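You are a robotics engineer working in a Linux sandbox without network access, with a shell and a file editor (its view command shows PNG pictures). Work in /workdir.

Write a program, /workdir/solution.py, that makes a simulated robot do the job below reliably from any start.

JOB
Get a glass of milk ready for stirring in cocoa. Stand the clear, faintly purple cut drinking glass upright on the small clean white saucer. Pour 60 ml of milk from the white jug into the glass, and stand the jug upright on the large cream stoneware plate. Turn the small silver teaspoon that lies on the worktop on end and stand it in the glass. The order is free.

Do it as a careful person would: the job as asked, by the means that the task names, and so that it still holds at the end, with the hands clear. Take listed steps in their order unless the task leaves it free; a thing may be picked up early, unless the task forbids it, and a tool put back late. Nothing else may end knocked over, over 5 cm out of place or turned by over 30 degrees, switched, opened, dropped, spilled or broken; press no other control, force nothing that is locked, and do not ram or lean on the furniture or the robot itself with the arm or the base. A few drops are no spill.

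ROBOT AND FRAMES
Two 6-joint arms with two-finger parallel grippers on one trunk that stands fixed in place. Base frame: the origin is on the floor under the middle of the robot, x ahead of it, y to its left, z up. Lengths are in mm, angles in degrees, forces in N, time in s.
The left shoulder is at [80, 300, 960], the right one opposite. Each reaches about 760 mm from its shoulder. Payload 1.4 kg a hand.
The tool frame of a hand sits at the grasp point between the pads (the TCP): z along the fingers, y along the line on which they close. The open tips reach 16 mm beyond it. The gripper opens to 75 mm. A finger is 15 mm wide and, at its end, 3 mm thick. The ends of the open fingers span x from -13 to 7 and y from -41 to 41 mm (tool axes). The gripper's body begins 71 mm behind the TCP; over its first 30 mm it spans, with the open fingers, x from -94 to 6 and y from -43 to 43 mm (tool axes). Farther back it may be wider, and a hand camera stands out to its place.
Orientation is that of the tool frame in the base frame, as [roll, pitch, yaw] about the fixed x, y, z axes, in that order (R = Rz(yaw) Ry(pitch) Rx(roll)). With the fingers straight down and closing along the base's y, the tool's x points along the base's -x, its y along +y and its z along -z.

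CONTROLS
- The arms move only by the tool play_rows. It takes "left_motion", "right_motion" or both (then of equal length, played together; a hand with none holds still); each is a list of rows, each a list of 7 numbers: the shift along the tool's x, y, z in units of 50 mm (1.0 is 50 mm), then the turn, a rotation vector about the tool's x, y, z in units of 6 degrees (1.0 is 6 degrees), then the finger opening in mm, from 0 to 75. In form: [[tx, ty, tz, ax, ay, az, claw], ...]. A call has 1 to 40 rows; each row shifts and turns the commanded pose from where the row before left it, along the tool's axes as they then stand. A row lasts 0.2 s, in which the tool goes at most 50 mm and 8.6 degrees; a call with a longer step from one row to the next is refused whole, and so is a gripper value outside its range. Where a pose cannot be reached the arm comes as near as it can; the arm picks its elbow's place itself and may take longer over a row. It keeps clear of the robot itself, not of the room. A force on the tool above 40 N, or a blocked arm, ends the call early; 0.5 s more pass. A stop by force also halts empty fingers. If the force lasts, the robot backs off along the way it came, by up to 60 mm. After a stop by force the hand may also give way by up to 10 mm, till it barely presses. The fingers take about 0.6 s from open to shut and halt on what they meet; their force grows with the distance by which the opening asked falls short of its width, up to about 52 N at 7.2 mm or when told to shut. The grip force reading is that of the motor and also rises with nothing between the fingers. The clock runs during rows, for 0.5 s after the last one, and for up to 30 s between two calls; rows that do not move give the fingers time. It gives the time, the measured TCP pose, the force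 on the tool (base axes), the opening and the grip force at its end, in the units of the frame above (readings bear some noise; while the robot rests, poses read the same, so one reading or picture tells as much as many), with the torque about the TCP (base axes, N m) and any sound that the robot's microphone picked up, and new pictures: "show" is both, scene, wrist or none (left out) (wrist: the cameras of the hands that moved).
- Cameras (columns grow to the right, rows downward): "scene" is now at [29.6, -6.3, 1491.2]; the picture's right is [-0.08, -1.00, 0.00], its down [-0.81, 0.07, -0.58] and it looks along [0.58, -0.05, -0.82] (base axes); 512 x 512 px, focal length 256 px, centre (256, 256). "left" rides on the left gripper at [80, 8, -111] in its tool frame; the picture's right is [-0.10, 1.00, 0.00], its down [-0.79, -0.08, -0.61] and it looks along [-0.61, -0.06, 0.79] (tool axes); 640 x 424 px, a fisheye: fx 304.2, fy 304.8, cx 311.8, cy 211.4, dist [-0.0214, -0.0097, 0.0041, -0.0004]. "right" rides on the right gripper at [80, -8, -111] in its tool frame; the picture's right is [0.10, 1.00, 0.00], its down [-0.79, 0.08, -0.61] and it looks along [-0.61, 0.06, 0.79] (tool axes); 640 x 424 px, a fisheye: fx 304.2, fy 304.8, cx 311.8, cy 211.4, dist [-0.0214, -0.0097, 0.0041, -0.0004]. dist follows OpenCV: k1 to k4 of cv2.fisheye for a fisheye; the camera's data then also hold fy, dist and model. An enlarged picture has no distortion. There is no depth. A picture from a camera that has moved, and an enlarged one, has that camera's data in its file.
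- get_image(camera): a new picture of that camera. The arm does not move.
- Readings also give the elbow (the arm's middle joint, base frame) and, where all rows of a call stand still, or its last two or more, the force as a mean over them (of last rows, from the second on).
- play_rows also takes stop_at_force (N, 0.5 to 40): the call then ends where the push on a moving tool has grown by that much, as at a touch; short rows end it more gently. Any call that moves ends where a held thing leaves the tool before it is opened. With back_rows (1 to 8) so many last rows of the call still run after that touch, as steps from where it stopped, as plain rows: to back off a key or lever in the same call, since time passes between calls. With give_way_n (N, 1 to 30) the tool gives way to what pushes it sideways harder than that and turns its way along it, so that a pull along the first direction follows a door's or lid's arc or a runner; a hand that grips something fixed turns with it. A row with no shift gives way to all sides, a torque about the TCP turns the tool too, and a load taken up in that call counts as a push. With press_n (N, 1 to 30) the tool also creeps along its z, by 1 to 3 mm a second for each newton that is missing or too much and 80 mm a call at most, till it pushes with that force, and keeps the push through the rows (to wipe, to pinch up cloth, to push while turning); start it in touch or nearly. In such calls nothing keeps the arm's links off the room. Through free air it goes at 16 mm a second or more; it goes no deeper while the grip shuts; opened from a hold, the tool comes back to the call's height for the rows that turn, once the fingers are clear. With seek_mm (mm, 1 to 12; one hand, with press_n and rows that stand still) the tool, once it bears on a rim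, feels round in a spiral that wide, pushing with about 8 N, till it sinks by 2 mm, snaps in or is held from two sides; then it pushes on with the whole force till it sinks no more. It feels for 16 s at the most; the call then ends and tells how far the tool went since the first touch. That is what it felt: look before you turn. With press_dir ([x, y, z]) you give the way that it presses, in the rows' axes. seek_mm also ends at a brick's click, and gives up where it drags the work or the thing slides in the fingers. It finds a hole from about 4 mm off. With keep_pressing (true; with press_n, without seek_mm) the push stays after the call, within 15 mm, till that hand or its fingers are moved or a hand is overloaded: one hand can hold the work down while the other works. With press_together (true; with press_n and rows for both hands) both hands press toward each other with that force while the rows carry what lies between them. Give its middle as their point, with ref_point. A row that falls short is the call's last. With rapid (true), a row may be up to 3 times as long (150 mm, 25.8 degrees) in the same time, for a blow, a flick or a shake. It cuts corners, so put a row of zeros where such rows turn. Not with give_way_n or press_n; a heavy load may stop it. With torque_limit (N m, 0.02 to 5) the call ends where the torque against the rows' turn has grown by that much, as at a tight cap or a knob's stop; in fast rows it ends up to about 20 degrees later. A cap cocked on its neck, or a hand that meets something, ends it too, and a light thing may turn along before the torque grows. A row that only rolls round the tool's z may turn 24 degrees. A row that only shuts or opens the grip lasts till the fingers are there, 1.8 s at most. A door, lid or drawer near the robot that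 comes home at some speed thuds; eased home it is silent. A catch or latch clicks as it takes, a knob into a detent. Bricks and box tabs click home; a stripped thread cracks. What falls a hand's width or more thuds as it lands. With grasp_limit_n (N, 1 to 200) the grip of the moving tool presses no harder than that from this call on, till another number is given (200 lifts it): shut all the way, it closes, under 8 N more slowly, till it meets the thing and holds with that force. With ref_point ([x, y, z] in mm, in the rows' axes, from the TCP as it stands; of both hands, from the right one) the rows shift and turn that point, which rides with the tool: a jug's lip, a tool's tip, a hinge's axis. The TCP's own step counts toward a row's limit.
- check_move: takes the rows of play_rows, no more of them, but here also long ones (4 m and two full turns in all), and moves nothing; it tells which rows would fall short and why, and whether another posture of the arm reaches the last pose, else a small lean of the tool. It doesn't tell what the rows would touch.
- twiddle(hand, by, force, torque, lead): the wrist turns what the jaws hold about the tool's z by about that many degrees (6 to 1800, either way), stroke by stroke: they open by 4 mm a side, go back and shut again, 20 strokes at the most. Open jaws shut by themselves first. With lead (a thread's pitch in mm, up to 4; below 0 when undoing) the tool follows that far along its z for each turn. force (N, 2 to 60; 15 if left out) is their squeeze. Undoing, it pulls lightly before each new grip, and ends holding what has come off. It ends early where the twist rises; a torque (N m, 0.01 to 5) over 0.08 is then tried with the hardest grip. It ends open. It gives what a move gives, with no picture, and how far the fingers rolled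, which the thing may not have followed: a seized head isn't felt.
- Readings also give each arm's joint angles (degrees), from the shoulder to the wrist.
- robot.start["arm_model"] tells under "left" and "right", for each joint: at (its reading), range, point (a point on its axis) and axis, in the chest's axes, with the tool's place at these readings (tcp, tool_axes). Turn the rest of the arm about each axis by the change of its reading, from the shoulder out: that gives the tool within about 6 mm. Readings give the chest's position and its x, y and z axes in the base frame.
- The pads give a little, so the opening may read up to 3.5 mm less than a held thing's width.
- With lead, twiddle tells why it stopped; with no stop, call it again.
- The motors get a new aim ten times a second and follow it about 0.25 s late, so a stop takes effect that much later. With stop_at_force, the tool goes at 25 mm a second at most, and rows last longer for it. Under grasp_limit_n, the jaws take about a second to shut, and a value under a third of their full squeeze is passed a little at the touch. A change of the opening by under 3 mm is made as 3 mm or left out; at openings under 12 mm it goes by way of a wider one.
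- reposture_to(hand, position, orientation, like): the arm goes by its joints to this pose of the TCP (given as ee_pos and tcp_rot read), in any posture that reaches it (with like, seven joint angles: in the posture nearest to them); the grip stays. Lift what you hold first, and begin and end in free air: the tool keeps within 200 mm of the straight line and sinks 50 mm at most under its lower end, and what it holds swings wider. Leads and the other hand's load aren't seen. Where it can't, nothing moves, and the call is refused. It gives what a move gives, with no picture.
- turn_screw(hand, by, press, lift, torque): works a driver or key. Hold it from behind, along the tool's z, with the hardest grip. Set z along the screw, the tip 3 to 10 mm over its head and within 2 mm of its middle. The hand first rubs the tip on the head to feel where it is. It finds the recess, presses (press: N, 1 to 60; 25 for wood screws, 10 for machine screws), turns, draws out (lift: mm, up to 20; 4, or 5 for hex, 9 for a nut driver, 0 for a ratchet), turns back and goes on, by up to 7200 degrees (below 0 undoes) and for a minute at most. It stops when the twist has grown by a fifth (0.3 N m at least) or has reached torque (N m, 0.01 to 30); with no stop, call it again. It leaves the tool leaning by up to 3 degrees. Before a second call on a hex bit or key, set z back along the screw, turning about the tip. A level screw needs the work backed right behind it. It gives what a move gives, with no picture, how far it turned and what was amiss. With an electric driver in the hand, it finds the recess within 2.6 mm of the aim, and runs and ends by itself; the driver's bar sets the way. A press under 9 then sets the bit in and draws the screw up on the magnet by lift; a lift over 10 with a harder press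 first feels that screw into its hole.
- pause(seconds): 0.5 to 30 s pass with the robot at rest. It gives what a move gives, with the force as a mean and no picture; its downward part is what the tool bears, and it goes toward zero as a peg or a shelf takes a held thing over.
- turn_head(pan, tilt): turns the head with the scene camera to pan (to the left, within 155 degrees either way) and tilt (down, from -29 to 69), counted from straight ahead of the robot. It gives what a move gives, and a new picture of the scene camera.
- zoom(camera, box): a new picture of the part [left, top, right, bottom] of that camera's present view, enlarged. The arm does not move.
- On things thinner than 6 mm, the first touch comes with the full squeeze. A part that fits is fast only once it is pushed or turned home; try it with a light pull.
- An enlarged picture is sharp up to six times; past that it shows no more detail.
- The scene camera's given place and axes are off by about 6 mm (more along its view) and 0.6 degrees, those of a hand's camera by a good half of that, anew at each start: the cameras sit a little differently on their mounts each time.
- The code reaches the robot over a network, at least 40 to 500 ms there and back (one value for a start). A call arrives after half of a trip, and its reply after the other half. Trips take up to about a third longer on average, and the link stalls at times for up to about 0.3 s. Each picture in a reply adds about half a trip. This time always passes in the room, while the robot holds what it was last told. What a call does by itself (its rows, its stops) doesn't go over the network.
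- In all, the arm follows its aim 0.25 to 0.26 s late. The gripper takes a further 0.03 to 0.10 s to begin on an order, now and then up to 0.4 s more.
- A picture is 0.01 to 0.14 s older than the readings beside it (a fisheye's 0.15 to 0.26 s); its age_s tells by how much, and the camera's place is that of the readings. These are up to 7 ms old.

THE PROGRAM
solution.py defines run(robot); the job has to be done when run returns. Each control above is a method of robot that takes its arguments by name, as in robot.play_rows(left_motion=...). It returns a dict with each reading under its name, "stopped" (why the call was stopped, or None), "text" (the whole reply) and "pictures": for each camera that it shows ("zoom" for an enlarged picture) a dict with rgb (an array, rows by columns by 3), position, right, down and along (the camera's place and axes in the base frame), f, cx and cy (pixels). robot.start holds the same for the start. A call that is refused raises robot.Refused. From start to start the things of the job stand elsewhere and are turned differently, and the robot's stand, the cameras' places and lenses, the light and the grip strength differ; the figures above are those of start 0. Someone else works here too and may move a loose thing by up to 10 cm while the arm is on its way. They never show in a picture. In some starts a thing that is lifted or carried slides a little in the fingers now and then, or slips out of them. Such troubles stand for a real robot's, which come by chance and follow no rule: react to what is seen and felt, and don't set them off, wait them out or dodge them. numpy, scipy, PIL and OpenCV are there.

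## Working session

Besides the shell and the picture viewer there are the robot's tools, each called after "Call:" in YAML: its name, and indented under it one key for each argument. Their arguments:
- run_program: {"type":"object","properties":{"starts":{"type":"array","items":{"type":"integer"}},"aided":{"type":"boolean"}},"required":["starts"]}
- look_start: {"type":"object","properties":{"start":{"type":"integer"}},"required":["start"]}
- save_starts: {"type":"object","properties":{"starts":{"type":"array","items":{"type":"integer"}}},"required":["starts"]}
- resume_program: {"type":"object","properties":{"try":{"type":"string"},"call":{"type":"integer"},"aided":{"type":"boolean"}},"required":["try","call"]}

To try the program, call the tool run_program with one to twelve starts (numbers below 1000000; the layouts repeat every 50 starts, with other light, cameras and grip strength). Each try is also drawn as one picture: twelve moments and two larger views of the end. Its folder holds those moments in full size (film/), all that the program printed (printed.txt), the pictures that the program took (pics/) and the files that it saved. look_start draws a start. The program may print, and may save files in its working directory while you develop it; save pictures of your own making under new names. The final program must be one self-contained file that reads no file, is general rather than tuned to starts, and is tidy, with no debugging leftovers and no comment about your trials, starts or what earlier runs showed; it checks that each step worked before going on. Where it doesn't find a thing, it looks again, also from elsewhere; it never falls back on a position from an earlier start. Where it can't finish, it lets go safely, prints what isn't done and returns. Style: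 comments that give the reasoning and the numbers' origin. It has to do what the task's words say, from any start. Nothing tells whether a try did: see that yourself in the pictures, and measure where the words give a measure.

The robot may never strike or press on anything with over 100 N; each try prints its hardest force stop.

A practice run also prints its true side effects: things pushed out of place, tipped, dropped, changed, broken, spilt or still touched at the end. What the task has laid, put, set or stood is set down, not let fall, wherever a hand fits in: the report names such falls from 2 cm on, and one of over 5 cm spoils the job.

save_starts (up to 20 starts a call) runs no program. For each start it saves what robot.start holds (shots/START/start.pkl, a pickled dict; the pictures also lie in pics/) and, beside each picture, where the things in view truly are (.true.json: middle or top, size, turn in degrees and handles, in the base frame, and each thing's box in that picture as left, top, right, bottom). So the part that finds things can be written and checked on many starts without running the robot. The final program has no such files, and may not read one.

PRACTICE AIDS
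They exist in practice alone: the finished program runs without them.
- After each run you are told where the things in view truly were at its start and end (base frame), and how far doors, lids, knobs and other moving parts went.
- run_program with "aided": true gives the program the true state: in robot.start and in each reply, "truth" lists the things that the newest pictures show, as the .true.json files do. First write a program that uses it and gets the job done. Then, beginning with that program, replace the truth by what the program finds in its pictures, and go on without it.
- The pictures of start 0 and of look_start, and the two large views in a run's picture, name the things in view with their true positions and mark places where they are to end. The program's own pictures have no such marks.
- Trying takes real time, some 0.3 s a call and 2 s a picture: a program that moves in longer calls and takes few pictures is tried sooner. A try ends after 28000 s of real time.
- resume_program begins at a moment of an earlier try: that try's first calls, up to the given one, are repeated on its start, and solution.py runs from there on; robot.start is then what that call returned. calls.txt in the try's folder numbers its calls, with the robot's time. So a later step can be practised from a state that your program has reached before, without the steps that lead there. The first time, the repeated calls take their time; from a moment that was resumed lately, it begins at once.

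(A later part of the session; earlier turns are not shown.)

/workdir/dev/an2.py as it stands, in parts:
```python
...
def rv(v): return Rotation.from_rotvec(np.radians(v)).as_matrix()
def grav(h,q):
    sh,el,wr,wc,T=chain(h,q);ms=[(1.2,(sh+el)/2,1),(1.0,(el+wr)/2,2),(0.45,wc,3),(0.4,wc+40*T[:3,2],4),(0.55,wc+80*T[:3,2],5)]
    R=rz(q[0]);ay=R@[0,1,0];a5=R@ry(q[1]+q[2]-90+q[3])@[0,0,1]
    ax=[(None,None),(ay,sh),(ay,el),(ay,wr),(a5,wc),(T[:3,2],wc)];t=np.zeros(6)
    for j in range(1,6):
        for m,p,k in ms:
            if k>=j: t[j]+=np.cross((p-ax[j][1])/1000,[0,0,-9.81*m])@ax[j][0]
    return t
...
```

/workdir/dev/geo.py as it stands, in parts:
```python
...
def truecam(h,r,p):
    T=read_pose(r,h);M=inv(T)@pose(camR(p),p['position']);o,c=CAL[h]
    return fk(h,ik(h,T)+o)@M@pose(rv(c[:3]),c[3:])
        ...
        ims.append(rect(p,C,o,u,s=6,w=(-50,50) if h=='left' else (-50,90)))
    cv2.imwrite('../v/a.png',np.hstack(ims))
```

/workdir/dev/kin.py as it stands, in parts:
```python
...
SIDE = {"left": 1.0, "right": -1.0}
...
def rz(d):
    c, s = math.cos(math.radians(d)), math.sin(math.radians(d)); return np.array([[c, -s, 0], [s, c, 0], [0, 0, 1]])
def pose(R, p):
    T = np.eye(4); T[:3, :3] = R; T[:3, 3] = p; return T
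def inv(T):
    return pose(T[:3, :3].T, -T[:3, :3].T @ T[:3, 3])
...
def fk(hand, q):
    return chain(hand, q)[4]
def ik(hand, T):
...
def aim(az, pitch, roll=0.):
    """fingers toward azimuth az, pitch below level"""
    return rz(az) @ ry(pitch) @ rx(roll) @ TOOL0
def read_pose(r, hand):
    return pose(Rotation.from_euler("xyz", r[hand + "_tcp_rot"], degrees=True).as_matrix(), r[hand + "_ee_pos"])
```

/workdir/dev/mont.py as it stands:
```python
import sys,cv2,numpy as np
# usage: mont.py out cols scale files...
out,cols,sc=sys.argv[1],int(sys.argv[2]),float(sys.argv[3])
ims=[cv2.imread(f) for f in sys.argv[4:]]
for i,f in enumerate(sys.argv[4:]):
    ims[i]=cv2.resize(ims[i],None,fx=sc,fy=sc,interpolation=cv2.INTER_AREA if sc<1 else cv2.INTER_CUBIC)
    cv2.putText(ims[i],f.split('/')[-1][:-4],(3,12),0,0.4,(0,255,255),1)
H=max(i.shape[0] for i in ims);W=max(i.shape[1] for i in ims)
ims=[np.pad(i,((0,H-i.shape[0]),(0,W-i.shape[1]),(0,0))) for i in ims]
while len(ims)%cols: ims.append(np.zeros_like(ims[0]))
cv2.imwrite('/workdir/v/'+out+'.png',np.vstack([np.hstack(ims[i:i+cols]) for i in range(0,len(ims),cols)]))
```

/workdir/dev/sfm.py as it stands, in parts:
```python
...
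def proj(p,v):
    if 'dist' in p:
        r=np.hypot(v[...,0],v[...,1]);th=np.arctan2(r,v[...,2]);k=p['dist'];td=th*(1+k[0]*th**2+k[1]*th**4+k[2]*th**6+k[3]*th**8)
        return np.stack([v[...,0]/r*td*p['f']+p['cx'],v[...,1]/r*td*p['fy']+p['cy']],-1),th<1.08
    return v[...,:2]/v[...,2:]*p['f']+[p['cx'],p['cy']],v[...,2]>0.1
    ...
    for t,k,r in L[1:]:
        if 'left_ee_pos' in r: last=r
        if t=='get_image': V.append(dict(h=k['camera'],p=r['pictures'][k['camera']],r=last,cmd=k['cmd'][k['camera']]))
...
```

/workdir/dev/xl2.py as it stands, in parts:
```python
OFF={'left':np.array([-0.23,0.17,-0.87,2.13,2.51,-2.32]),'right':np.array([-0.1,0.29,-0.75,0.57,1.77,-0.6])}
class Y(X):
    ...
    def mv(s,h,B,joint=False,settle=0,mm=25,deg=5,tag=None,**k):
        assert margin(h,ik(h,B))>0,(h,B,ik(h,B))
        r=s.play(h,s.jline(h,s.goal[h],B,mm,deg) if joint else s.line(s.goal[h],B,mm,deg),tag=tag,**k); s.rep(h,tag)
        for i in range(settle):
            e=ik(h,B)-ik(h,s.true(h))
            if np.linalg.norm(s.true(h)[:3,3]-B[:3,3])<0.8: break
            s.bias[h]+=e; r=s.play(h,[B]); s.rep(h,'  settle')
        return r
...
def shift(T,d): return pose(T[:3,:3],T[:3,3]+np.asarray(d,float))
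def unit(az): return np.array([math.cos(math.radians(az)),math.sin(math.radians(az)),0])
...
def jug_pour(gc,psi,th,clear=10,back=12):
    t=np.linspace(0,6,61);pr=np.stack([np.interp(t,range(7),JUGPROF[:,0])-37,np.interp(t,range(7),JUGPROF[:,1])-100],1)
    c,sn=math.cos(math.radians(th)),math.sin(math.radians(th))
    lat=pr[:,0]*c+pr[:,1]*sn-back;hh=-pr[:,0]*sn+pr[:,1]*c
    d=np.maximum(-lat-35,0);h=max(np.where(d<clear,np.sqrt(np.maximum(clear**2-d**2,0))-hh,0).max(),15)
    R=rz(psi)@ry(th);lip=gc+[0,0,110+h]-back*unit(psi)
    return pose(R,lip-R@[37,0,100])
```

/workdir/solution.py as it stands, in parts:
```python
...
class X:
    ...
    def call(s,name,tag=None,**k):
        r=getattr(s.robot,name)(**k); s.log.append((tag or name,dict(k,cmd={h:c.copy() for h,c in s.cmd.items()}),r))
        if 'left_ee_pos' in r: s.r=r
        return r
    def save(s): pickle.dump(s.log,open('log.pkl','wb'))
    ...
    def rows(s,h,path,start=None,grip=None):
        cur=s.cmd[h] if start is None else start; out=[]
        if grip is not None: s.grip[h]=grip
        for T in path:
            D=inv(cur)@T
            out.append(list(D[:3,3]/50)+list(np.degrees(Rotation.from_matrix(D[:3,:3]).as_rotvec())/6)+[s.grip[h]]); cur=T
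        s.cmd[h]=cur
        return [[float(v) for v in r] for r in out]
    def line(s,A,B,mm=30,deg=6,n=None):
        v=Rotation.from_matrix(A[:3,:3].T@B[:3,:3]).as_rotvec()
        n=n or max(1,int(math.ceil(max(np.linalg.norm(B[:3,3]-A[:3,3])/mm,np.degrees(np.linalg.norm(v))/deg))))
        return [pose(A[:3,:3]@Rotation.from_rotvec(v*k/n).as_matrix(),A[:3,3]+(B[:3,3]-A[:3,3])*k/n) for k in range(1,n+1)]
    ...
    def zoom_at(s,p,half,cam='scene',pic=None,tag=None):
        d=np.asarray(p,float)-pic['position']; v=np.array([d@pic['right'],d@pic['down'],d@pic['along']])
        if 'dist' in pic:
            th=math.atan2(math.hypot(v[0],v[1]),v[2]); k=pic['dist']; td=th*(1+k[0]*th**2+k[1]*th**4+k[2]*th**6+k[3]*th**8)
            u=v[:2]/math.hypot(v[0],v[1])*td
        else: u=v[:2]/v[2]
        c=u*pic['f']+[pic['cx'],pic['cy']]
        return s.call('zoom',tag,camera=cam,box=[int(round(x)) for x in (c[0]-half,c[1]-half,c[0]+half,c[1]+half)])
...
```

```bash
cd /workdir/runs/006_start23; head -42 printed.txt; cd pics; python3 /workdir/dev/mont.py a 4 0.65 $(ls *.png | grep -v ^000 | grep -v scene | tail -n +1)
```

```text
 l t=3 [ 283.6  304.3 1086.6] e [ 1.1  0.9 -2.6] dq [ 0.2  0.5  0.2 -0.1  0.   0.1] F [2.4, -0.9, 1.2] w 75.0 0.0
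 r t=5 [ 288.4 -295.6 1083.8] e [ 0.8  0.2 -2.6] dq [-0.1  0.6  0.1  0.1  0.2 -0.2] F [-0.9, -1.1, -4.1] w 75.0 0.0
 l t=9 [ 477.4  277.5 1024.3] e [0.4 0.8 4.3] dq [ 0.1 -0.2 -0.6  0.5 -0.1  0.3] F [1.9, 0.9, 3.5] w 75.0 0.0
 l t=10 [500.5 275.6 993.6] e [-1.5 -0.1  3.6] dq [-0.  -0.6 -0.1  0.6 -0.1  0.2] F [-0.4, 0.4, 1.7] w 75.0 0.1
  settle l t=11 [502.8 275.6 991.5] e [ 0.8 -0.1  1.5] dq [ 0.  -0.  -0.1 -0.1 -0.1  0.2] F [0.0, 0.0, 1.5] w 75.0 0.0
  settle l t=12 [502.1 275.2 989.4] e [ 0.1 -0.5 -0.6] dq [-0.   0.   0.2 -0.4  0.  -0.3] F [1.6, 0.2, 1.8] w 75.0 0.1
 l t=13 [531.4 274.  985.7] e [-0.6 -0.2 -4.3] dq [ 0.   0.2  0.7 -0.7 -0.  -0.3] F [-5.5, 0.9, -1.0] w 75.0 0.0
  settle l t=14 [532.7 273.6 989.4] e [ 0.7 -0.6 -0.6] dq [-0.1  0.3 -0.2  0.1  0.3 -0.2] F [1.7, 0.6, 0.6] w 75.0 0.2
  settle l t=15 [532.6 274.2 989.4] e [ 0.6  0.  -0.6] dq [-0.   0.2 -0.2  0.1  0.2 -0.2] F [0.1, -1.0, -0.5] w 75.0 0.2
  settle l t=16 [532.7 274.4 989.5] e [ 0.7  0.2 -0.5] dq [ 0.2  0.2 -0.3  0.2 -0.4 -0. ] F [0.0, -0.1, -0.6] w 75.0 0.1
 l t=17 [555.2 273.2 991.6] e [-1.8  0.5  1.6] dq [ 0.2 -0.6  0.6 -0.3 -0.4  0. ] F [-4.0, -0.6, -0.9] w 75.0 0.1
  settle l t=18 [557.3 273.4 989.6] e [ 0.3  0.7 -0.4] dq [ 0.2  0.1  0.1 -0.2 -0.3  0.1] F [-7.4, -0.2, -2.2] w 75.0 0.0
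  settle l t=19 [556.8 272.9 989.7] e [-0.2  0.2 -0.3] dq [-0.1  0.  -0.   0.2  0.3  0.1] F [-4.3, 1.0, -1.0] w 75.0 0.0
{'centre': [562.0, 268.0, 955.0], 'yaw': 18.0, 'tilt': 0, 'foot_top_z': [900.0, 1010.0]}
grip l t=20 [557.1 273.2 989.8] e [ 0.1  0.5 -0.2] dq [ 0.   0.2 -0.4  0.6  0.1  0.1] F [-5.1, 0.2, 0.7] w 67.5 22.4
{'centre': [562.0, 269.0, 955.0], 'yaw': 18.0, 'tilt': 0, 'foot_top_z': [900.0, 1010.0]}
 l t=22 [ 550.9  273.8 1003. ] e [ -6.1   1.1 -27. ] dq [0.  1.9 0.7 2.  0.2 0.1] F [-1.4, 0.7, -4.7] w 67.5 22.8
{'centre': [554.0, 269.0, 967.0], 'yaw': 18.0, 'tilt': 4, 'foot_top_z': [908.0, 1025.0]}
 l t=24 [ 445.8  152.3 1013.2] e [ -4.2   2.3 -16.8] dq [ 0.1  1.7 -0.6  3.  -0.1  0.1] F [4.3, -2.1, -0.7] w 67.5 23.1
{'centre': [448.0, 149.0, 977.0], 'yaw': 1.0, 'tilt': 4, 'foot_top_z': [919.0, 1036.0]}
 l t=26 [ 441.9  -55.1 1012.9] e [ -8.1   4.9 -17.1] dq [-0.4  0.5  0.4  2.9  0.5  0.2] F [-5.8, 6.1, -6.5] w 67.2 21.3
  settle l t=27 [ 448.7  -59.1 1022.8] e [-1.3  0.9 -7.2] dq [ 0.   0.5  0.1  0.7 -0.2  0. ] F [-2.3, 2.6, -3.4] w 67.2 21.4
  settle l t=28 [ 451.   -60.  1026.8] e [ 1.  -0.  -3.2] dq [ 0.1  0.5 -0.2  0.2 -0.1 -0. ] F [-0.5, 0.2, -2.5] w 67.2 21.1
  settle l t=29 [ 451.9  -60.  1028. ] e [ 1.9 -0.  -2. ] dq [ 0.1  0.4 -0.2 -0.   0.1 -0. ] F [3.9, -4.0, -0.9] w 67.2 21.1
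{'centre': [454.0, -65.0, 990.0], 'yaw': -17.0, 'tilt': 2, 'foot_top_z': [934.0, 1046.0]}
 l t=31 [ 453.   -61.1 1009.2] e [ 3.  -1.1 13.2] dq [ 0.1 -0.8 -0.7 -0.4  0.  -0. ] F [2.7, -3.9, 1.1] w 67.2 20.7
  settle l t=32 [450.5 -59.1 997.1] e [0.5 0.9 1.1] dq [ 0.1 -0.3  0.4 -0.6 -0.   0. ] F [-3.1, 2.1, -1.1] w 67.2 21.1
  settle l t=32 [449.6 -59.8 994. ] e [-0.4  0.2 -2. ] dq [-0.   0.   0.4 -0.3  0.   0. ] F [-5.0, 3.9, -3.7] w 67.2 20.7
{'centre': [453.0, -64.0, 957.0], 'yaw': -17.0, 'tilt': 2, 'foot_top_z': [901.0, 1014.0]}
 l t=34 [451.8 -62.2 992.1] e [ 1.8 -2.2  5.1] dq [-0.1  0.1 -0.8  0.1  0.  -0. ] F [-1.5, 0.4, 1.2] w 67.2 20.7
{'centre': [455.0, -67.0, 956.0], 'yaw': -17.0, 'tilt': 2, 'foot_top_z': [899.0, 1012.0]}
grip l t=35 [454.  -63.9 995.7] e [ 4.  -3.9  8.7] dq [-0.   0.  -0.7 -1.   0.1 -0. ] F [-0.5, -0.1, 0.3] w 75.0 0.0
{'centre': [456.0, -66.0, 955.0], 'yaw': -17.0, 'tilt': 0, 'foot_top_z': [900.0, 1010.0]}
 l t=37 [ 410.8  -27.1 1004. ] e [ 6.7 -5.7  9. ] dq [ 0.2  0.5 -1.  -1.6 -0.3  0.3] F [2.8, -2.4, -2.5] w 75.0 0.0
 l t=39 [ 371.4  105.9 1009.3] e [11.4 -4.1  9.3] dq [-0.1  0.5 -1.  -2.5  0.5 -0.1] F [0.4, -2.9, -1.9] w 75.0 0.2
{'centre': [456.0, -66.0, 955.0], 'yaw': -17.0, 'tilt': 0, 'foot_top_z': [900.0, 1010.0]}
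 r t=42 [ 516.1 -133.3 1056.8] e [-3.4 -2.8 -1.2] dq [-0.  -0.8  1.   0.1 -0.7  0.7] F [-8.1, -1.6, -4.5] w 75.0 0.0
 r t=43 [ 539.6 -109.7 1030.5] e [-1.1 -0.4  7.5] dq [ 0.  -0.9  0.1 -0.  -0.1  0. ] F [0.3, -1.3, 1.8] w 75.0 0.0
  settle r t=44 [ 540.6 -109.6 1021.3] e [-0.2 -0.3 -1.7] dq [-0.   0.1  0.2 -0.1  0.1 -0.1] F [0.6, -0.4, 1.5] w 75.0 0.1
  settle r t=44 [ 540.7 -109.3 1020.5] e [-0.1 -0.  -2.5] dq [-0.   0.2  0.1 -0.1  0.1 -0.1] F [-3.0, -0.8, -1.4] w 75.0 0.1
  settle r t=45 [ 539.8 -109.5 1020. ] e [-0.9 -0.2 -3. ] dq [ 0.   0.1  0.2  0.1 -0.  -0.1] F [-4.5, -1.8, -2.8] w 75.0 0.1
 r t=47 [565.9 -82.6 983.8] e [-3.1 -1.6 -4.2] dq [-0.1 -0.1  0.5  0.5  0.3 -0.3] F [-9.1, -3.4, -2.4] w 75.0 0.0
```

View /workdir/v/a.png

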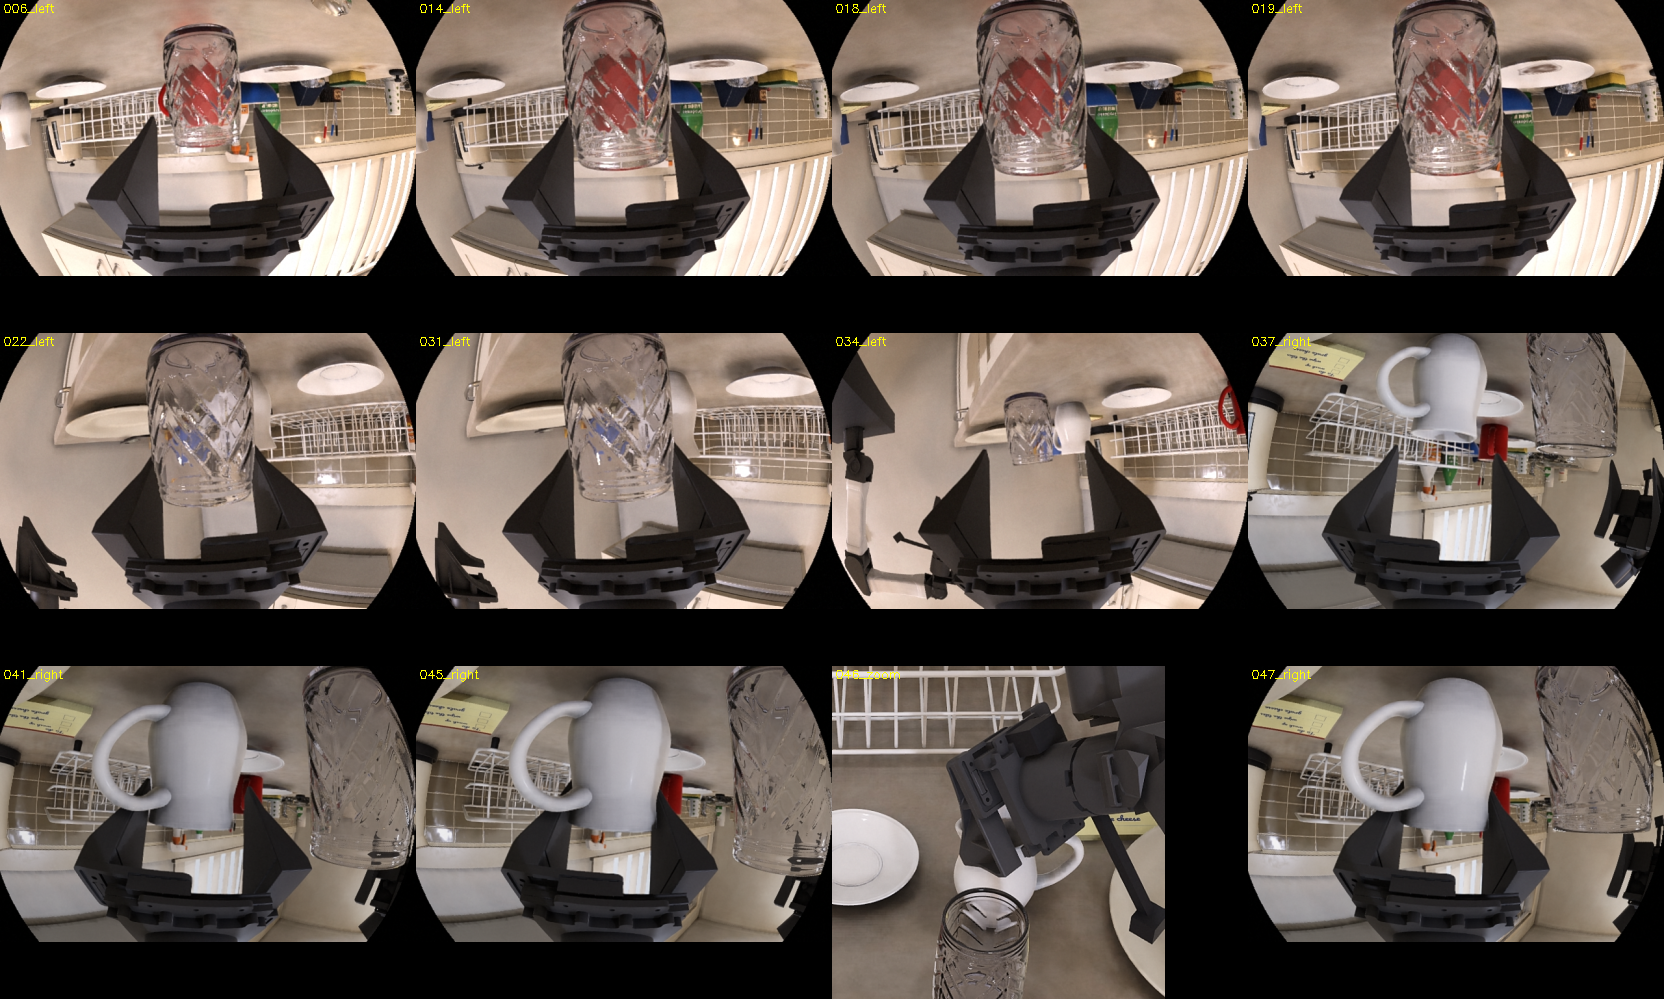

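```bash
cd /workdir/dev; cat > an3.py <<'E'
exec(open('an2.py').read().split('for run in')[0])
for run in sys.argv[1:]:
  L=pickle.load(open(run+'/log.pkl','rb'))
  for h in SIDE:
    D=[];prev=None
    for t,k,r in L[1:]:
        if t=='play_rows' and h+'_motion' in k:
            c=k['cmd'][h];q=ik(h,read_pose(r,h))
            if prev is not None: D.append((c,q,ik(h,c)-prev,grav(h,q)))
            prev=ik(h,c)
    def res(x):
        E=pose(rv(x[:3]),x[3:6])
        return np.concatenate([(q-ik(h,E@c)+x[6:12]*np.sign(d)-x[12:18]*g)*(abs(d)>2) for c,q,d,g in D]+[x[12:18]*.1])
    s=least_squares(res,np.zeros(18));print(run[-7:],h,'E',s.x[:6],'fric',s.x[6:12],'g',s.x[12:],'rms',s.fun[:-6].reshape(-1,6).std(0))
E
python3 an3.py ../runs/005_start23 ../runs/005_start13
```

```text
start23 left E [-0.07 -0.02  0.02  0.99 -1.89  0.72] fric [0.1  0.51 0.5  0.4  0.41 0.32] g [ 0.   -0.04  0.11 -0.4  -0.28  0.  ] rms [0.19 0.22 0.42 0.34 0.2  0.22]
start23 right E [ 0.04 -0.03  0.1   0.49  0.65 -1.05] fric [0.13 0.36 0.5  0.37 0.31 0.3 ] g [-0.   -0.02 -0.01  0.18  0.69  0.  ] rms [0.19 0.23 0.38 0.29 0.18 0.18]
start13 left E [ 0.2   0.26 -0.24 -7.62  5.55  0.72] fric [0.19 0.31 0.18 0.38 0.32 0.3 ] g [-0.    0.03 -0.02 -0.34  0.25  0.  ] rms [0.28 0.45 0.81 0.55 0.21 0.32]
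start13 right E [ 0.08 -0.27  0.01  5.95  1.65 -1.75] fric [0.26 0.48 0.5  0.42 0.38 0.35] g [ 0.    0.   -0.02  0.44  0.75  0.  ] rms [0.27 0.3  0.55 0.29 0.19 0.27]
```

```bash
cd /workdir/dev; cat > xl3.py <<'E'
KP=np.array([80,80,80,10,10,10.]);FRIC=np.array([.2,.45,.5,.4,.35,.3])
def sag(h,q,com):
    """joint give in degrees for 1 N hanging at com (tool frame)"""
    z0=(fk(h,q)@np.r_[com,1])[2]
    dz=np.array([(fk(h,q+.01*e)@np.r_[com,1])[2]-z0 for e in np.eye(6)])/math.radians(.01)/1000
    return np.degrees(-dz/KP)
class Z(Y):
    def __init__(s,robot,run=None,call=None):
        Y.__init__(s,robot); s.load={h:(0,np.zeros(3)) for h in SIDE}; s.dir={h:np.zeros(6) for h in SIDE}
        if run:
            L=pickle.load(open('/workdir/runs/'+run+'/log.pkl','rb')); s.cmd=L[call][1]['cmd']
            for t,k,r in L[1:call+1]:
                for h in SIDE:
                    if h+'_motion' in k: s.grip[h]=k[h+'_motion'][-1][6]
    def play(s,h,path,grip=None,tag=None,**k):
        P=[];q0=ik(h,s.goal[h])
        for T in path:
            q=ik(h,T);s.dir[h]=np.clip(s.dir[h]+(q-q0)/.3,-1,1);q0=q
            P.append(fk(h,q-OFF[h]+s.bias[h]+FRIC*s.dir[h]-s.load[h][0]*sag(h,q,s.load[h][1])))
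        s.goal[h]=path[-1]
        for i in range(0,len(P),40):
            r=s.call('play_rows',tag,**{h+'_motion':s.rows(h,P[i:i+40],grip=grip)},**k)
            if r['stopped']: print('STOPPED',r['stopped']); break
        return r
E
cat > e5.py <<'E'
def run(robot):
    x=Z(robot,'006_start23',40)
    try:
        pic=x.call('get_image',camera='scene')['pictures']['scene']
        h='right';G=inv(pose(rz(90),[570,-80,900]))@pose(aim(45,37.7),[570.7,-80.5,984.9])
        x.load[h]=(3.3,(inv(G)@[0,0,40,1])[:3])
        gc=np.array([455,-60,900.]);psi=117
        x.mv(h,pose(rz(90),[580,-100,960])@G); print(x.th('milk jug'))
        x.mv(h,pose(rz(psi),[520,-170,990])@G); print(x.th('milk jug'))
        r=x.mv('left',pose(aim(-60,37),gc+[0,0,45]-110*unit(-60)),settle=1,show='wrist');lp=r['pictures']['left']
        x.zoom_at(gc+[0,0,75],100,'left',lp,tag='side')
        x.mv(h,shift(jug_pour(gc,psi,20),-30*unit(psi))@G,settle=1)
        for th in range(30,86,5):
            x.mv(h,jug_pour(gc,psi,th)@G,deg=2,mm=8,tag='tilt%d'%th,show='wrist' if th%20==0 else 'none'); print(x.th('milk jug'),x.th('drinking glass'))
            x.call('pause',seconds=1)
            x.zoom_at(gc+[0,0,75],100,'left',lp,tag='side')
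            if th%20==0: x.zoom_at(gc+[0,0,75],50,pic=pic,tag='scene')
        print(x.r['text'],x.r['truth'])
        x.mv(h,jug_pour(gc,psi,30)@G,deg=4,mm=8)
        x.mv(h,pose(rz(psi),[520,-170,990])@G); print(x.th('milk jug'))
        x.zoom_at(gc+[0,0,75],100,'left',lp,tag='side');x.zoom_at(gc+[0,0,75],50,pic=pic,tag='scene')
    finally: x.save()
E
cat kin.py xlib.py xl2.py xl3.py e5.py > ../solution.py
```

```text
(no output)
```

Call:
resume_program:
  try: "006_start23"
  call: 40
  aided: true

```text
start 23: the program crashed; ended at 58 s after 5 calls; force stops 0; side effects: milk jug is still touched; picture: runs/007_start23/film.png
truly, at the start (base frame, mm): drinking glass middle [562.0, 268.0, 955.0], turned 18.0 degrees; saucer middle [615.0, 44.0, 910.0], turned -73.0 degrees; milk jug middle [570.0, -108.0, 950.0], turned -90.0 degrees; large stoneware plate middle [530.0, -330.0, 912.0], turned -90.0 degrees; teaspoon middle [440.0, 331.0, 907.0], turned 50.0 degrees; purple glass top [562.0, 268.0, 908.0], turned 18.0 degrees; dish brush middle [480.0, 650.0, 920.0], turned -90.0 degrees; notepad middle [697.0, -220.0, 904.0], turned -90.0 degrees; left crockery cupboard door middle [427.0, 393.0, 506.0], turned to 0.0 degrees (shut 0.0, open 108.0); mug middle [705.0, 232.0, 947.0], turned -115.0 degrees; mug middle [725.0, -390.0, 947.0], turned -120.0 degrees; side plate middle [742.0, 410.0, 910.0], turned -90.0 degrees
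truly, at the end (base frame, mm): drinking glass middle [456.0, -66.0, 955.0], turned -17.0 degrees; saucer middle [615.0, 44.0, 910.0], turned -73.0 degrees; milk jug middle [525.0, -192.0, 1044.0], turned -63.0 degrees; large stoneware plate middle [530.0, -330.0, 912.0], turned -90.0 degrees; teaspoon middle [440.0, 331.0, 907.0], turned 50.0 degrees; purple glass top [456.0, -66.0, 908.0], turned -17.0 degrees; notepad middle [697.0, -220.0, 904.0], turned -90.0 degrees; mug middle [725.0, -390.0, 947.0], turned -120.0 degrees; mug middle [705.0, 232.0, 947.0], turned -115.0 degrees; right crockery cupboard door middle [427.0, -15.0, 506.0], turned to 0.0 degrees (shut 0.0, open 108.0)
truly, parts that move: left crockery cupboard door turns from 0 (shut) to 108 (open) degrees: 0 at the start, 0 to 0 on the way, 0 at the end; right crockery cupboard door turns from 0 (shut) to 108 (open) degrees: 0 at the start, 0 to 0 on the way, 0 at the end
 r t=54 [ 581.5 -102.2 1049.3] e [ 0.8 -1.7  4.4] dq [-0.2 -0.4 -0.1 -0.2  0.1  0.1] F [-5.5, -1.0, -4.9] w 60.8 46.6
{'centre': [579.0, -125.0, 1013.0], 'yaw': -89.0, 'tilt': 1, 'foot_top_z': [962.0, 1064.0]}
 r t=56 [ 517.9 -170.7 1078.1] e [-2.9 -0.6  3.2] dq [-0.  -1.1  1.  -0.4 -0.   0.5] F [-8.2, 0.7, -7.4] w 60.8 47.0
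{'centre': [525.0, -192.0, 1044.0], 'yaw': -63.0, 'tilt': 1, 'foot_top_z': [993.0, 1094.0]}
 l t=57 [399.9  34.5 944. ] e [-0.1 -0.8 -1. ] dq [-0.1  0.1  0.2 -0.5  0.2 -0.1] F [-2.9, 3.1, -0.8] w 75.0 0.0
  settle l t=58 [400.6  34.6 945.3] e [ 0.6 -0.7  0.3] dq [-0.1  0.   0.  -0.3  0.1 -0. ] F [-5.7, 2.9, -1.0] w 75.0 0.0
Traceback (most recent call last):
  File "solution.py", line 185, in run
    r=x.mv('left',pose(aim(-60,37),gc+[0,0,45]-110*unit(-60)),settle=1,show='wrist');lp=r['pictures']['left']
                                                                                        ~~~~~~~~~~~~~^^^^^^^^
KeyError: 'left'
```

```bash
cd /workdir/dev; sed -i "s/,settle=1,show='wrist');lp/,show='wrist');lp/" e5.py; cat kin.py xlib.py xl2.py xl3.py e5.py > ../solution.py
```

```text
(no output)
```

Call:
resume_program:
  try: "006_start23"
  call: 40
  aided: true

```text
start 23: the program ran to its end; ended at 104 s after 50 calls; force stops 0; side effects: milk jug is still touched; picture: runs/008_start23/film.png
truly, at the start (base frame, mm): drinking glass middle [562.0, 268.0, 955.0], turned 18.0 degrees; saucer middle [615.0, 44.0, 910.0], turned -73.0 degrees; milk jug middle [570.0, -108.0, 950.0], turned -90.0 degrees; large stoneware plate middle [530.0, -330.0, 912.0], turned -90.0 degrees; teaspoon middle [440.0, 331.0, 907.0], turned 50.0 degrees; purple glass top [562.0, 268.0, 908.0], turned 18.0 degrees; dish brush middle [480.0, 650.0, 920.0], turned -90.0 degrees; notepad middle [697.0, -220.0, 904.0], turned -90.0 degrees; left crockery cupboard door middle [427.0, 393.0, 506.0], turned to 0.0 degrees (shut 0.0, open 108.0); mug middle [705.0, 232.0, 947.0], turned -115.0 degrees; mug middle [725.0, -390.0, 947.0], turned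 -120.0 degrees; side plate middle [742.0, 410.0, 910.0], turned -90.0 degrees
truly, at the end (base frame, mm): drinking glass middle [456.0, -66.0, 955.0], turned -17.0 degrees; saucer middle [615.0, 44.0, 910.0], turned -73.0 degrees; milk jug middle [528.0, -191.0, 1046.0], turned -62.0 degrees; large stoneware plate middle [530.0, -330.0, 912.0], turned -90.0 degrees; teaspoon middle [440.0, 331.0, 907.0], turned 50.0 degrees; purple glass top [456.0, -66.0, 908.0], turned -17.0 degrees; notepad middle [697.0, -220.0, 904.0], turned -90.0 degrees; mug middle [725.0, -390.0, 947.0], turned -120.0 degrees; mug middle [705.0, 232.0, 947.0], turned -115.0 degrees; right crockery cupboard door middle [427.0, -15.0, 506.0], turned to 0.0 degrees (shut 0.0, open 108.0)
truly, parts that move: left crockery cupboard door turns from 0 (shut) to 108 (open) degrees: 0 at the start, 0 to 0 on the way, 0 at the end; right crockery cupboard door turns from 0 (shut) to 108 (open) degrees: 0 at the start, 0 to 0 on the way, 0 at the end; kettle switch turns from 0 (shut) to 14 (open) degrees: 0 at the start, 0 to 0 on the way, 0 at the end
6]
left_tcp_rot: [177.5, 55.3, 114.8]
left_contact_force: [-1.1, 1.6, -0.4]
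left_mean force: [-1.57, 1.47, 0.44]
left_torque: [-0.01, 0.04, -0.03]
left_grip_width: 75.0
left_gripper_force: 0.0
left_joint angles: [30.9, 5.4, 0.0, 121.2, 2.3, 64.8, -20.7]
left_elbow: [98.8, 277.0, 1223.2]
right_ee_pos: [468.9, -91.3, 1068.9]
right_tcp_rot: [-128.8, -22.0, -92.6]
right_contact_force: [1.5, 1.4, -0.6]
right_mean force: [0.52, 0.79, -0.66]
right_torque: [0.12, 0.11, 0.03]
right_grip_width: 60.8
right_gripper_force: 47.0
right_joint angles: [46.1, 21.9, 0.0, 80.0, 47.8, 137.8, -65.6]
right_elbow: [142.0, -214.1, 1205.0]
chest position: [-0.1, 0.1, 960.1]
chest axes: [[1.0, 0.0, 0.0], [0.0, 1.0, 0.0], [0.0, 0.0, 1.0]]
head pan, tilt: [0.0, 48.0] [{'name': 'drinking glass', 'centre': [456.0, -66.0, 955.0], 'size': [74.0, 74.0, 110.0], 'yaw': -17.0, 'tilt': 0, 'foot_top_z': [900.0, 1010.0]}, {'name': 'saucer', 'centre': [615.0, 44.0, 910.0], 'size': [130.0, 128.0, 20.0], 'yaw': -73.0, 'tilt': 0, 'foot_top_z': [900.0, 920.0]}, {'name': 'milk jug', 'centre': [484.0, -123.0, 1079.0], 'size': [115.0, 75.0, 100.0], 'yaw': -55.0, 'tilt': 85, 'foot_top_z': [1017.0, 1141.0], 'handles': [[481.0, -115.0, 1133.0]]}, {'name': 'large stoneware plate', 'centre': [530.0, -330.0, 912.0], 'size': [279.0, 279.0, 24.0], 'yaw': -90.0, 'tilt': 0, 'foot_top_z': [900.0, 924.0]}, {'name': 'purple glass', 'top': [456.0, -66.0, 908.0], 'size': [51.0, 51.0], 'yaw': -17.0}, {'name': 'notepad', 'centre': [697.0, -220.0, 904.0], 'size': [130.0, 90.0, 8.0], 'yaw': -90.0, 'tilt': 0, 'foot_top_z': [900.0, 908.0]}, {'name': 'mug', 'centre': [705.0, 232.0, 947.0], 'size': [116.0, 78.0, 95.0], 'yaw': -115.0, 'tilt': 0, 'foot_top_z': [900.0, 995.0], 'handles': [[682.0, 183.0, 955.0]]}, {'name': 'mug', 'centre': [725.0, -390.0, 947.0], 'size': [116.0, 78.0, 95.0], 'yaw': -120.0, 'tilt': 0, 'foot_top_z':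 [900.0, 995.0], 'handles': [[698.0, -436.0, 955.0]]}, {'name': 'right crockery cupboard door', 'centre': [427.0, -15.0, 506.0], 'handles': [[378.0, 153.0, 737.0]], 'moves': 'turns', 'axis': [0.0, 0.0, 1.0], 'pivot': [418.0, -218.0, 504.0], 'now': 0.0, 'shut_open': [0.0, 108.0]}]
 r t=102 [ 479.  -106.2 1084.6] e [-0.2 -0.2  8.4] dq [-0.  -0.4 -1.   0.4 -0.  -0.1] F [-9.4, -2.7, -10.8] w 60.5 47.1
 r t=103 [ 520.1 -170.1 1080.1] e [-0.8  0.   5.2] dq [-0.  -0.5 -0.2 -0.   0.   0.1] F [-8.3, 1.2, -7.9] w 60.5 46.7
{'centre': [528.0, -191.0, 1046.0], 'yaw': -62.0, 'tilt': 1, 'foot_top_z': [994.0, 1097.0]}
```

```bash
cd /workdir/runs/008_start23; grep -A1 ^tilt printed.txt | cut -c1-170; cd pics; python3 - <<'E'
import pickle,cv2,numpy as np
L=pickle.load(open('../log.pkl','rb'))
S=[r['pictures']['zoom']['rgb'][::-1,::-1,::-1] for t,k,r in L if t=='side']
S=[cv2.resize(s[:,130:510],None,fx=.6,fy=.6,interpolation=cv2.INTER_AREA) for s in S]
cv2.imwrite('/workdir/v/a.png',np.vstack([np.hstack(S[:7]),np.hstack(S[7:14])]))
S=[r['pictures']['zoom']['rgb'][...,::-1] for t,k,r in L if t=='scene']
W=[r['pictures']['right']['rgb'][...,::-1] for t,k,r in L if t.startswith('tilt') and 'right' in r['pictures']]
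a=np.hstack([cv2.resize(s,(400,400),interpolation=cv2.INTER_AREA) for s in S]);b=cv2.resize(np.hstack(W),(1600,353),interpolation=cv2.INTER_AREA)
cv2.imwrite('/workdir/v/b.png',np.vstack([a,b]))
E
```

```text
tilt30 r t=62 [ 479.  -107.1 1076.9] e [-0.3 -1.   0.8] dq [-0.1  0.  -0.3  0.4  0.1 -0.2] F [10.1, 3.0, 3.1] w 60.8 47.1
{'centre': [492.0, -141.0, 1055.0], 'yaw': -62.0, 'tilt': 30, 'foot_top_z': [982.0, 1127.0]} {'centre': [456.0, -66.0, 955.0], 'yaw': -17.0, 'tilt': 0, 'foot_top_z': [900
tilt35 r t=65 [ 479.4 -106.8 1068.1] e [ 0.5 -1.3 -0.3] dq [-0.3  0.1 -0.1  0.2  0.3 -0.1] F [6.9, 3.6, 1.3] w 60.8 47.7
{'centre': [493.0, -142.0, 1049.0], 'yaw': -62.0, 'tilt': 34, 'foot_top_z': [975.0, 1123.0]} {'centre': [456.0, -66.0, 955.0], 'yaw': -17.0, 'tilt': 0, 'foot_top_z': [900
tilt40 r t=68 [ 479.1 -105.6 1064. ] e [ 0.6 -0.9  1.1] dq [-0.1  0.  -0.3  0.2 -0.2 -0. ] F [0.3, 0.6, -3.7] w 60.8 47.2
{'centre': [493.0, -142.0, 1048.0], 'yaw': -62.0, 'tilt': 40, 'foot_top_z': [972.0, 1123.0]} {'centre': [456.0, -66.0, 955.0], 'yaw': -17.0, 'tilt': 0, 'foot_top_z': [900
tilt45 r t=71 [ 478.1 -104.3 1061. ] e [ 0.2 -0.8  1.9] dq [-0.   0.  -0.4  0.3 -0.2  0.2] F [3.9, 1.5, -1.1] w 60.8 47.4
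{'centre': [493.0, -141.0, 1047.0], 'yaw': -62.0, 'tilt': 44, 'foot_top_z': [971.0, 1124.0]} {'centre': [456.0, -66.0, 955.0], 'yaw': -17.0, 'tilt': 0, 'foot_top_z': [900
tilt50 r t=74 [ 478.  -102.9 1059. ] e [ 0.7 -0.8  2.7] dq [-0.2 -0.  -0.5  0.3  0.1 -0.1] F [3.0, 1.9, -0.5] w 60.8 47.4
{'centre': [493.0, -140.0, 1049.0], 'yaw': -62.0, 'tilt': 49, 'foot_top_z': [972.0, 1125.0]} {'centre': [456.0, -66.0, 955.0], 'yaw': -17.0, 'tilt': 0, 'foot_top_z': [900
tilt55 r t=77 [ 476.4 -101.6 1061.6] e [-0.1 -1.   7.1] dq [ 0.  -0.3 -0.9  0.7 -0.3 -0.2] F [5.4, 2.9, 1.7] w 60.8 46.6
{'centre': [492.0, -140.0, 1055.0], 'yaw': -62.0, 'tilt': 54, 'foot_top_z': [979.0, 1131.0]} {'centre': [456.0, -66.0, 955.0], 'yaw': -17.0, 'tilt': 0, 'foot_top_z': [900
tilt60 r t=80 [ 475.5  -99.  1057.2] e [-0.  -0.3  3.7] dq [ 0.  -0.1 -0.6  0.5 -0.2 -0. ] F [0.8, -0.3, -1.4] w 60.8 47.3
{'centre': [491.0, -137.0, 1054.0], 'yaw': -61.0, 'tilt': 59, 'foot_top_z': [978.0, 1129.0]} {'centre': [456.0, -66.0, 955.0], 'yaw': -17.0, 'tilt': 0, 'foot_top_z': [900
tilt65 r t=84 [ 474.8  -97.7 1056.7] e [ 0.3 -1.   3.8] dq [-0.1 -0.1 -0.6  0.5  0.   0. ] F [-1.8, -3.7, -3.4] w 60.8 47.7
{'centre': [490.0, -136.0, 1056.0], 'yaw': -61.0, 'tilt': 64, 'foot_top_z': [982.0, 1130.0]} {'centre': [456.0, -66.0, 955.0], 'yaw': -17.0, 'tilt': 0, 'foot_top_z': [900
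tilt70 r t=87 [ 473.5  -95.3 1058.9] e [ 0.1 -0.9  3.8] dq [-0.1 -0.1 -0.7  0.7  0.1 -0.1] F [0.6, 0.9, -0.4] w 60.8 47.5
{'centre': [489.0, -133.0, 1061.0], 'yaw': -60.0, 'tilt': 69, 'foot_top_z': [989.0, 1133.0]} {'centre': [456.0, -66.0, 955.0], 'yaw': -17.0, 'tilt': 0, 'foot_top_z': [900
tilt75 r t=90 [ 472.   -93.  1062.3] e [-0.1 -1.   5. ] dq [-0.1 -0.4 -0.3  0.2 -0.1 -0.2] F [3.4, 3.3, 0.7] w 60.8 47.1
{'centre': [488.0, -130.0, 1068.0], 'yaw': -60.0, 'tilt': 74, 'foot_top_z': [998.0, 1137.0]} {'centre': [456.0, -66.0, 955.0], 'yaw': -17.0, 'tilt': 0, 'foot_top_z': [900
tilt80 r t=93 [ 470.5  -90.8 1065.5] e [-0.3 -1.4  6.2] dq [-0.  -0.6 -0.2  0.1 -0.3 -0.2] F [1.4, 1.5, 0.2] w 60.8 47.4
{'centre': [486.0, -127.0, 1074.0], 'yaw': -61.0, 'tilt': 79, 'foot_top_z': [1008.0, 1140.0]} {'centre': [456.0, -66.0, 955.0], 'yaw': -17.0, 'tilt': 0, 'foot_top_z': [90
tilt85 r t=96 [ 469.6  -87.9 1067.1] e [ 0.2 -1.2  6. ] dq [-0.  -0.4 -0.4  0.2 -0.5 -0.4] F [3.5, 3.6, 1.0] w 60.8 46.7
{'centre': [484.0, -123.0, 1079.0], 'yaw': -56.0, 'tilt': 85, 'foot_top_z': [1017.0, 1141.0]} {'centre': [456.0, -66.0, 955.0], 'yaw': -17.0, 'tilt': 0, 'foot_top_z': [90
```

View /workdir/v/a.png

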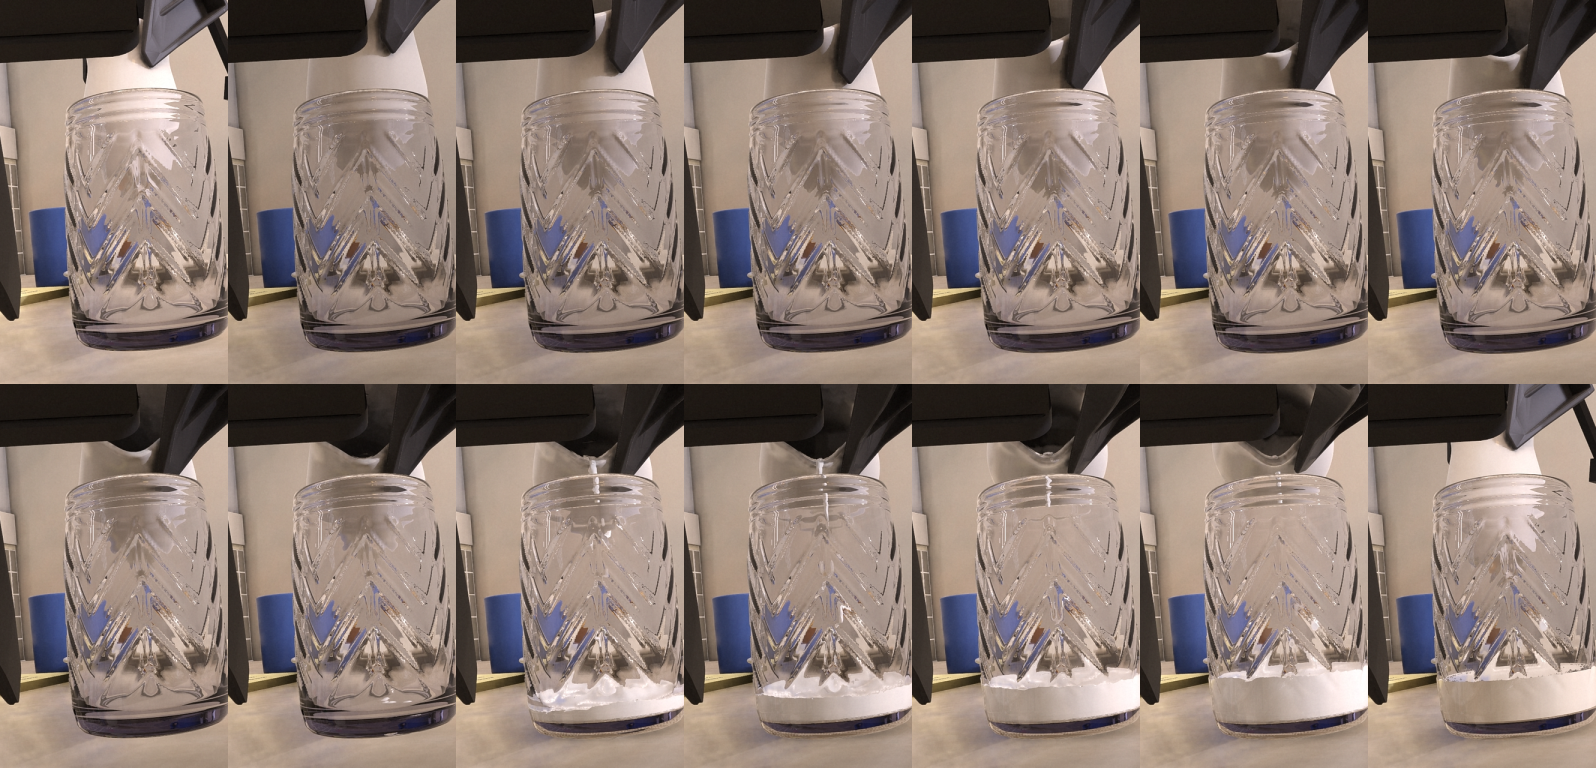

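View /workdir/v/b.png

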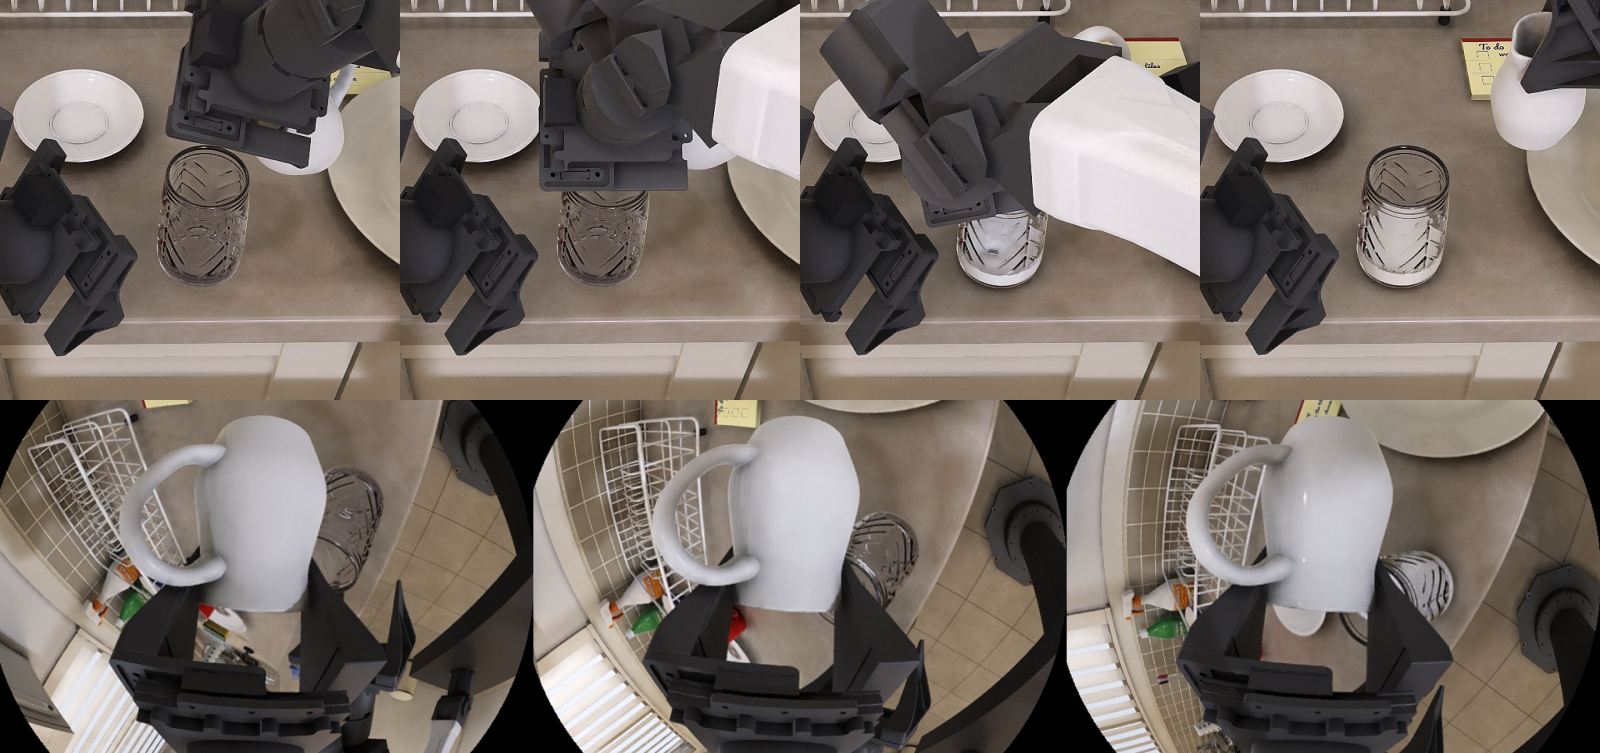

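```bash
cd /workdir/dev; cat > t3.py <<'E'
from geo import *
L=pickle.load(open('../runs/008_start23/log.pkl','rb'));ims=[]
def unroll(p,C,o,r=36.5,s=7):
    d=C[:3,3]-o;a0=np.arctan2(d[1],d[0])
    a,b=np.meshgrid(np.arcsin(np.linspace(-.98,.98,int(70*s)))*.9+a0,np.arange(42,-4,-1/s))
    P=o+np.stack([r*np.cos(a),r*np.sin(a),b],-1)
    uv,_=proj(p,(P-C[:3,3])@C[:3,:3]);uv=(uv-.5).astype(np.float32)
    im=cv2.remap(p['rgb'][...,::-1].copy(),uv[...,0],uv[...,1],cv2.INTER_CUBIC)
    for z in range(0,42,5): cv2.line(im,(0,(42-z)*s),(25,(42-z)*s),(0,255,0),1);cv2.putText(im,str(z),(26,(42-z)*s+4),0,.4,(0,0,255))
    return im
for t,k,r in L:
    if 'left_ee_pos' in r:last=r
    if t=='side':
        p=r['pictures']['zoom'];C=truecam('left',last,p);ims.append(unroll(p,C,np.array([453.5,-61,900.])))
print(C[:3,3])
ims=ims[8:]
cv2.imwrite('../v/a.png',np.vstack([np.hstack(ims[:3]),np.hstack(ims[3:6])]))
E
python3 t3.py
```

```text
[339.35 155.29 949.52]
```

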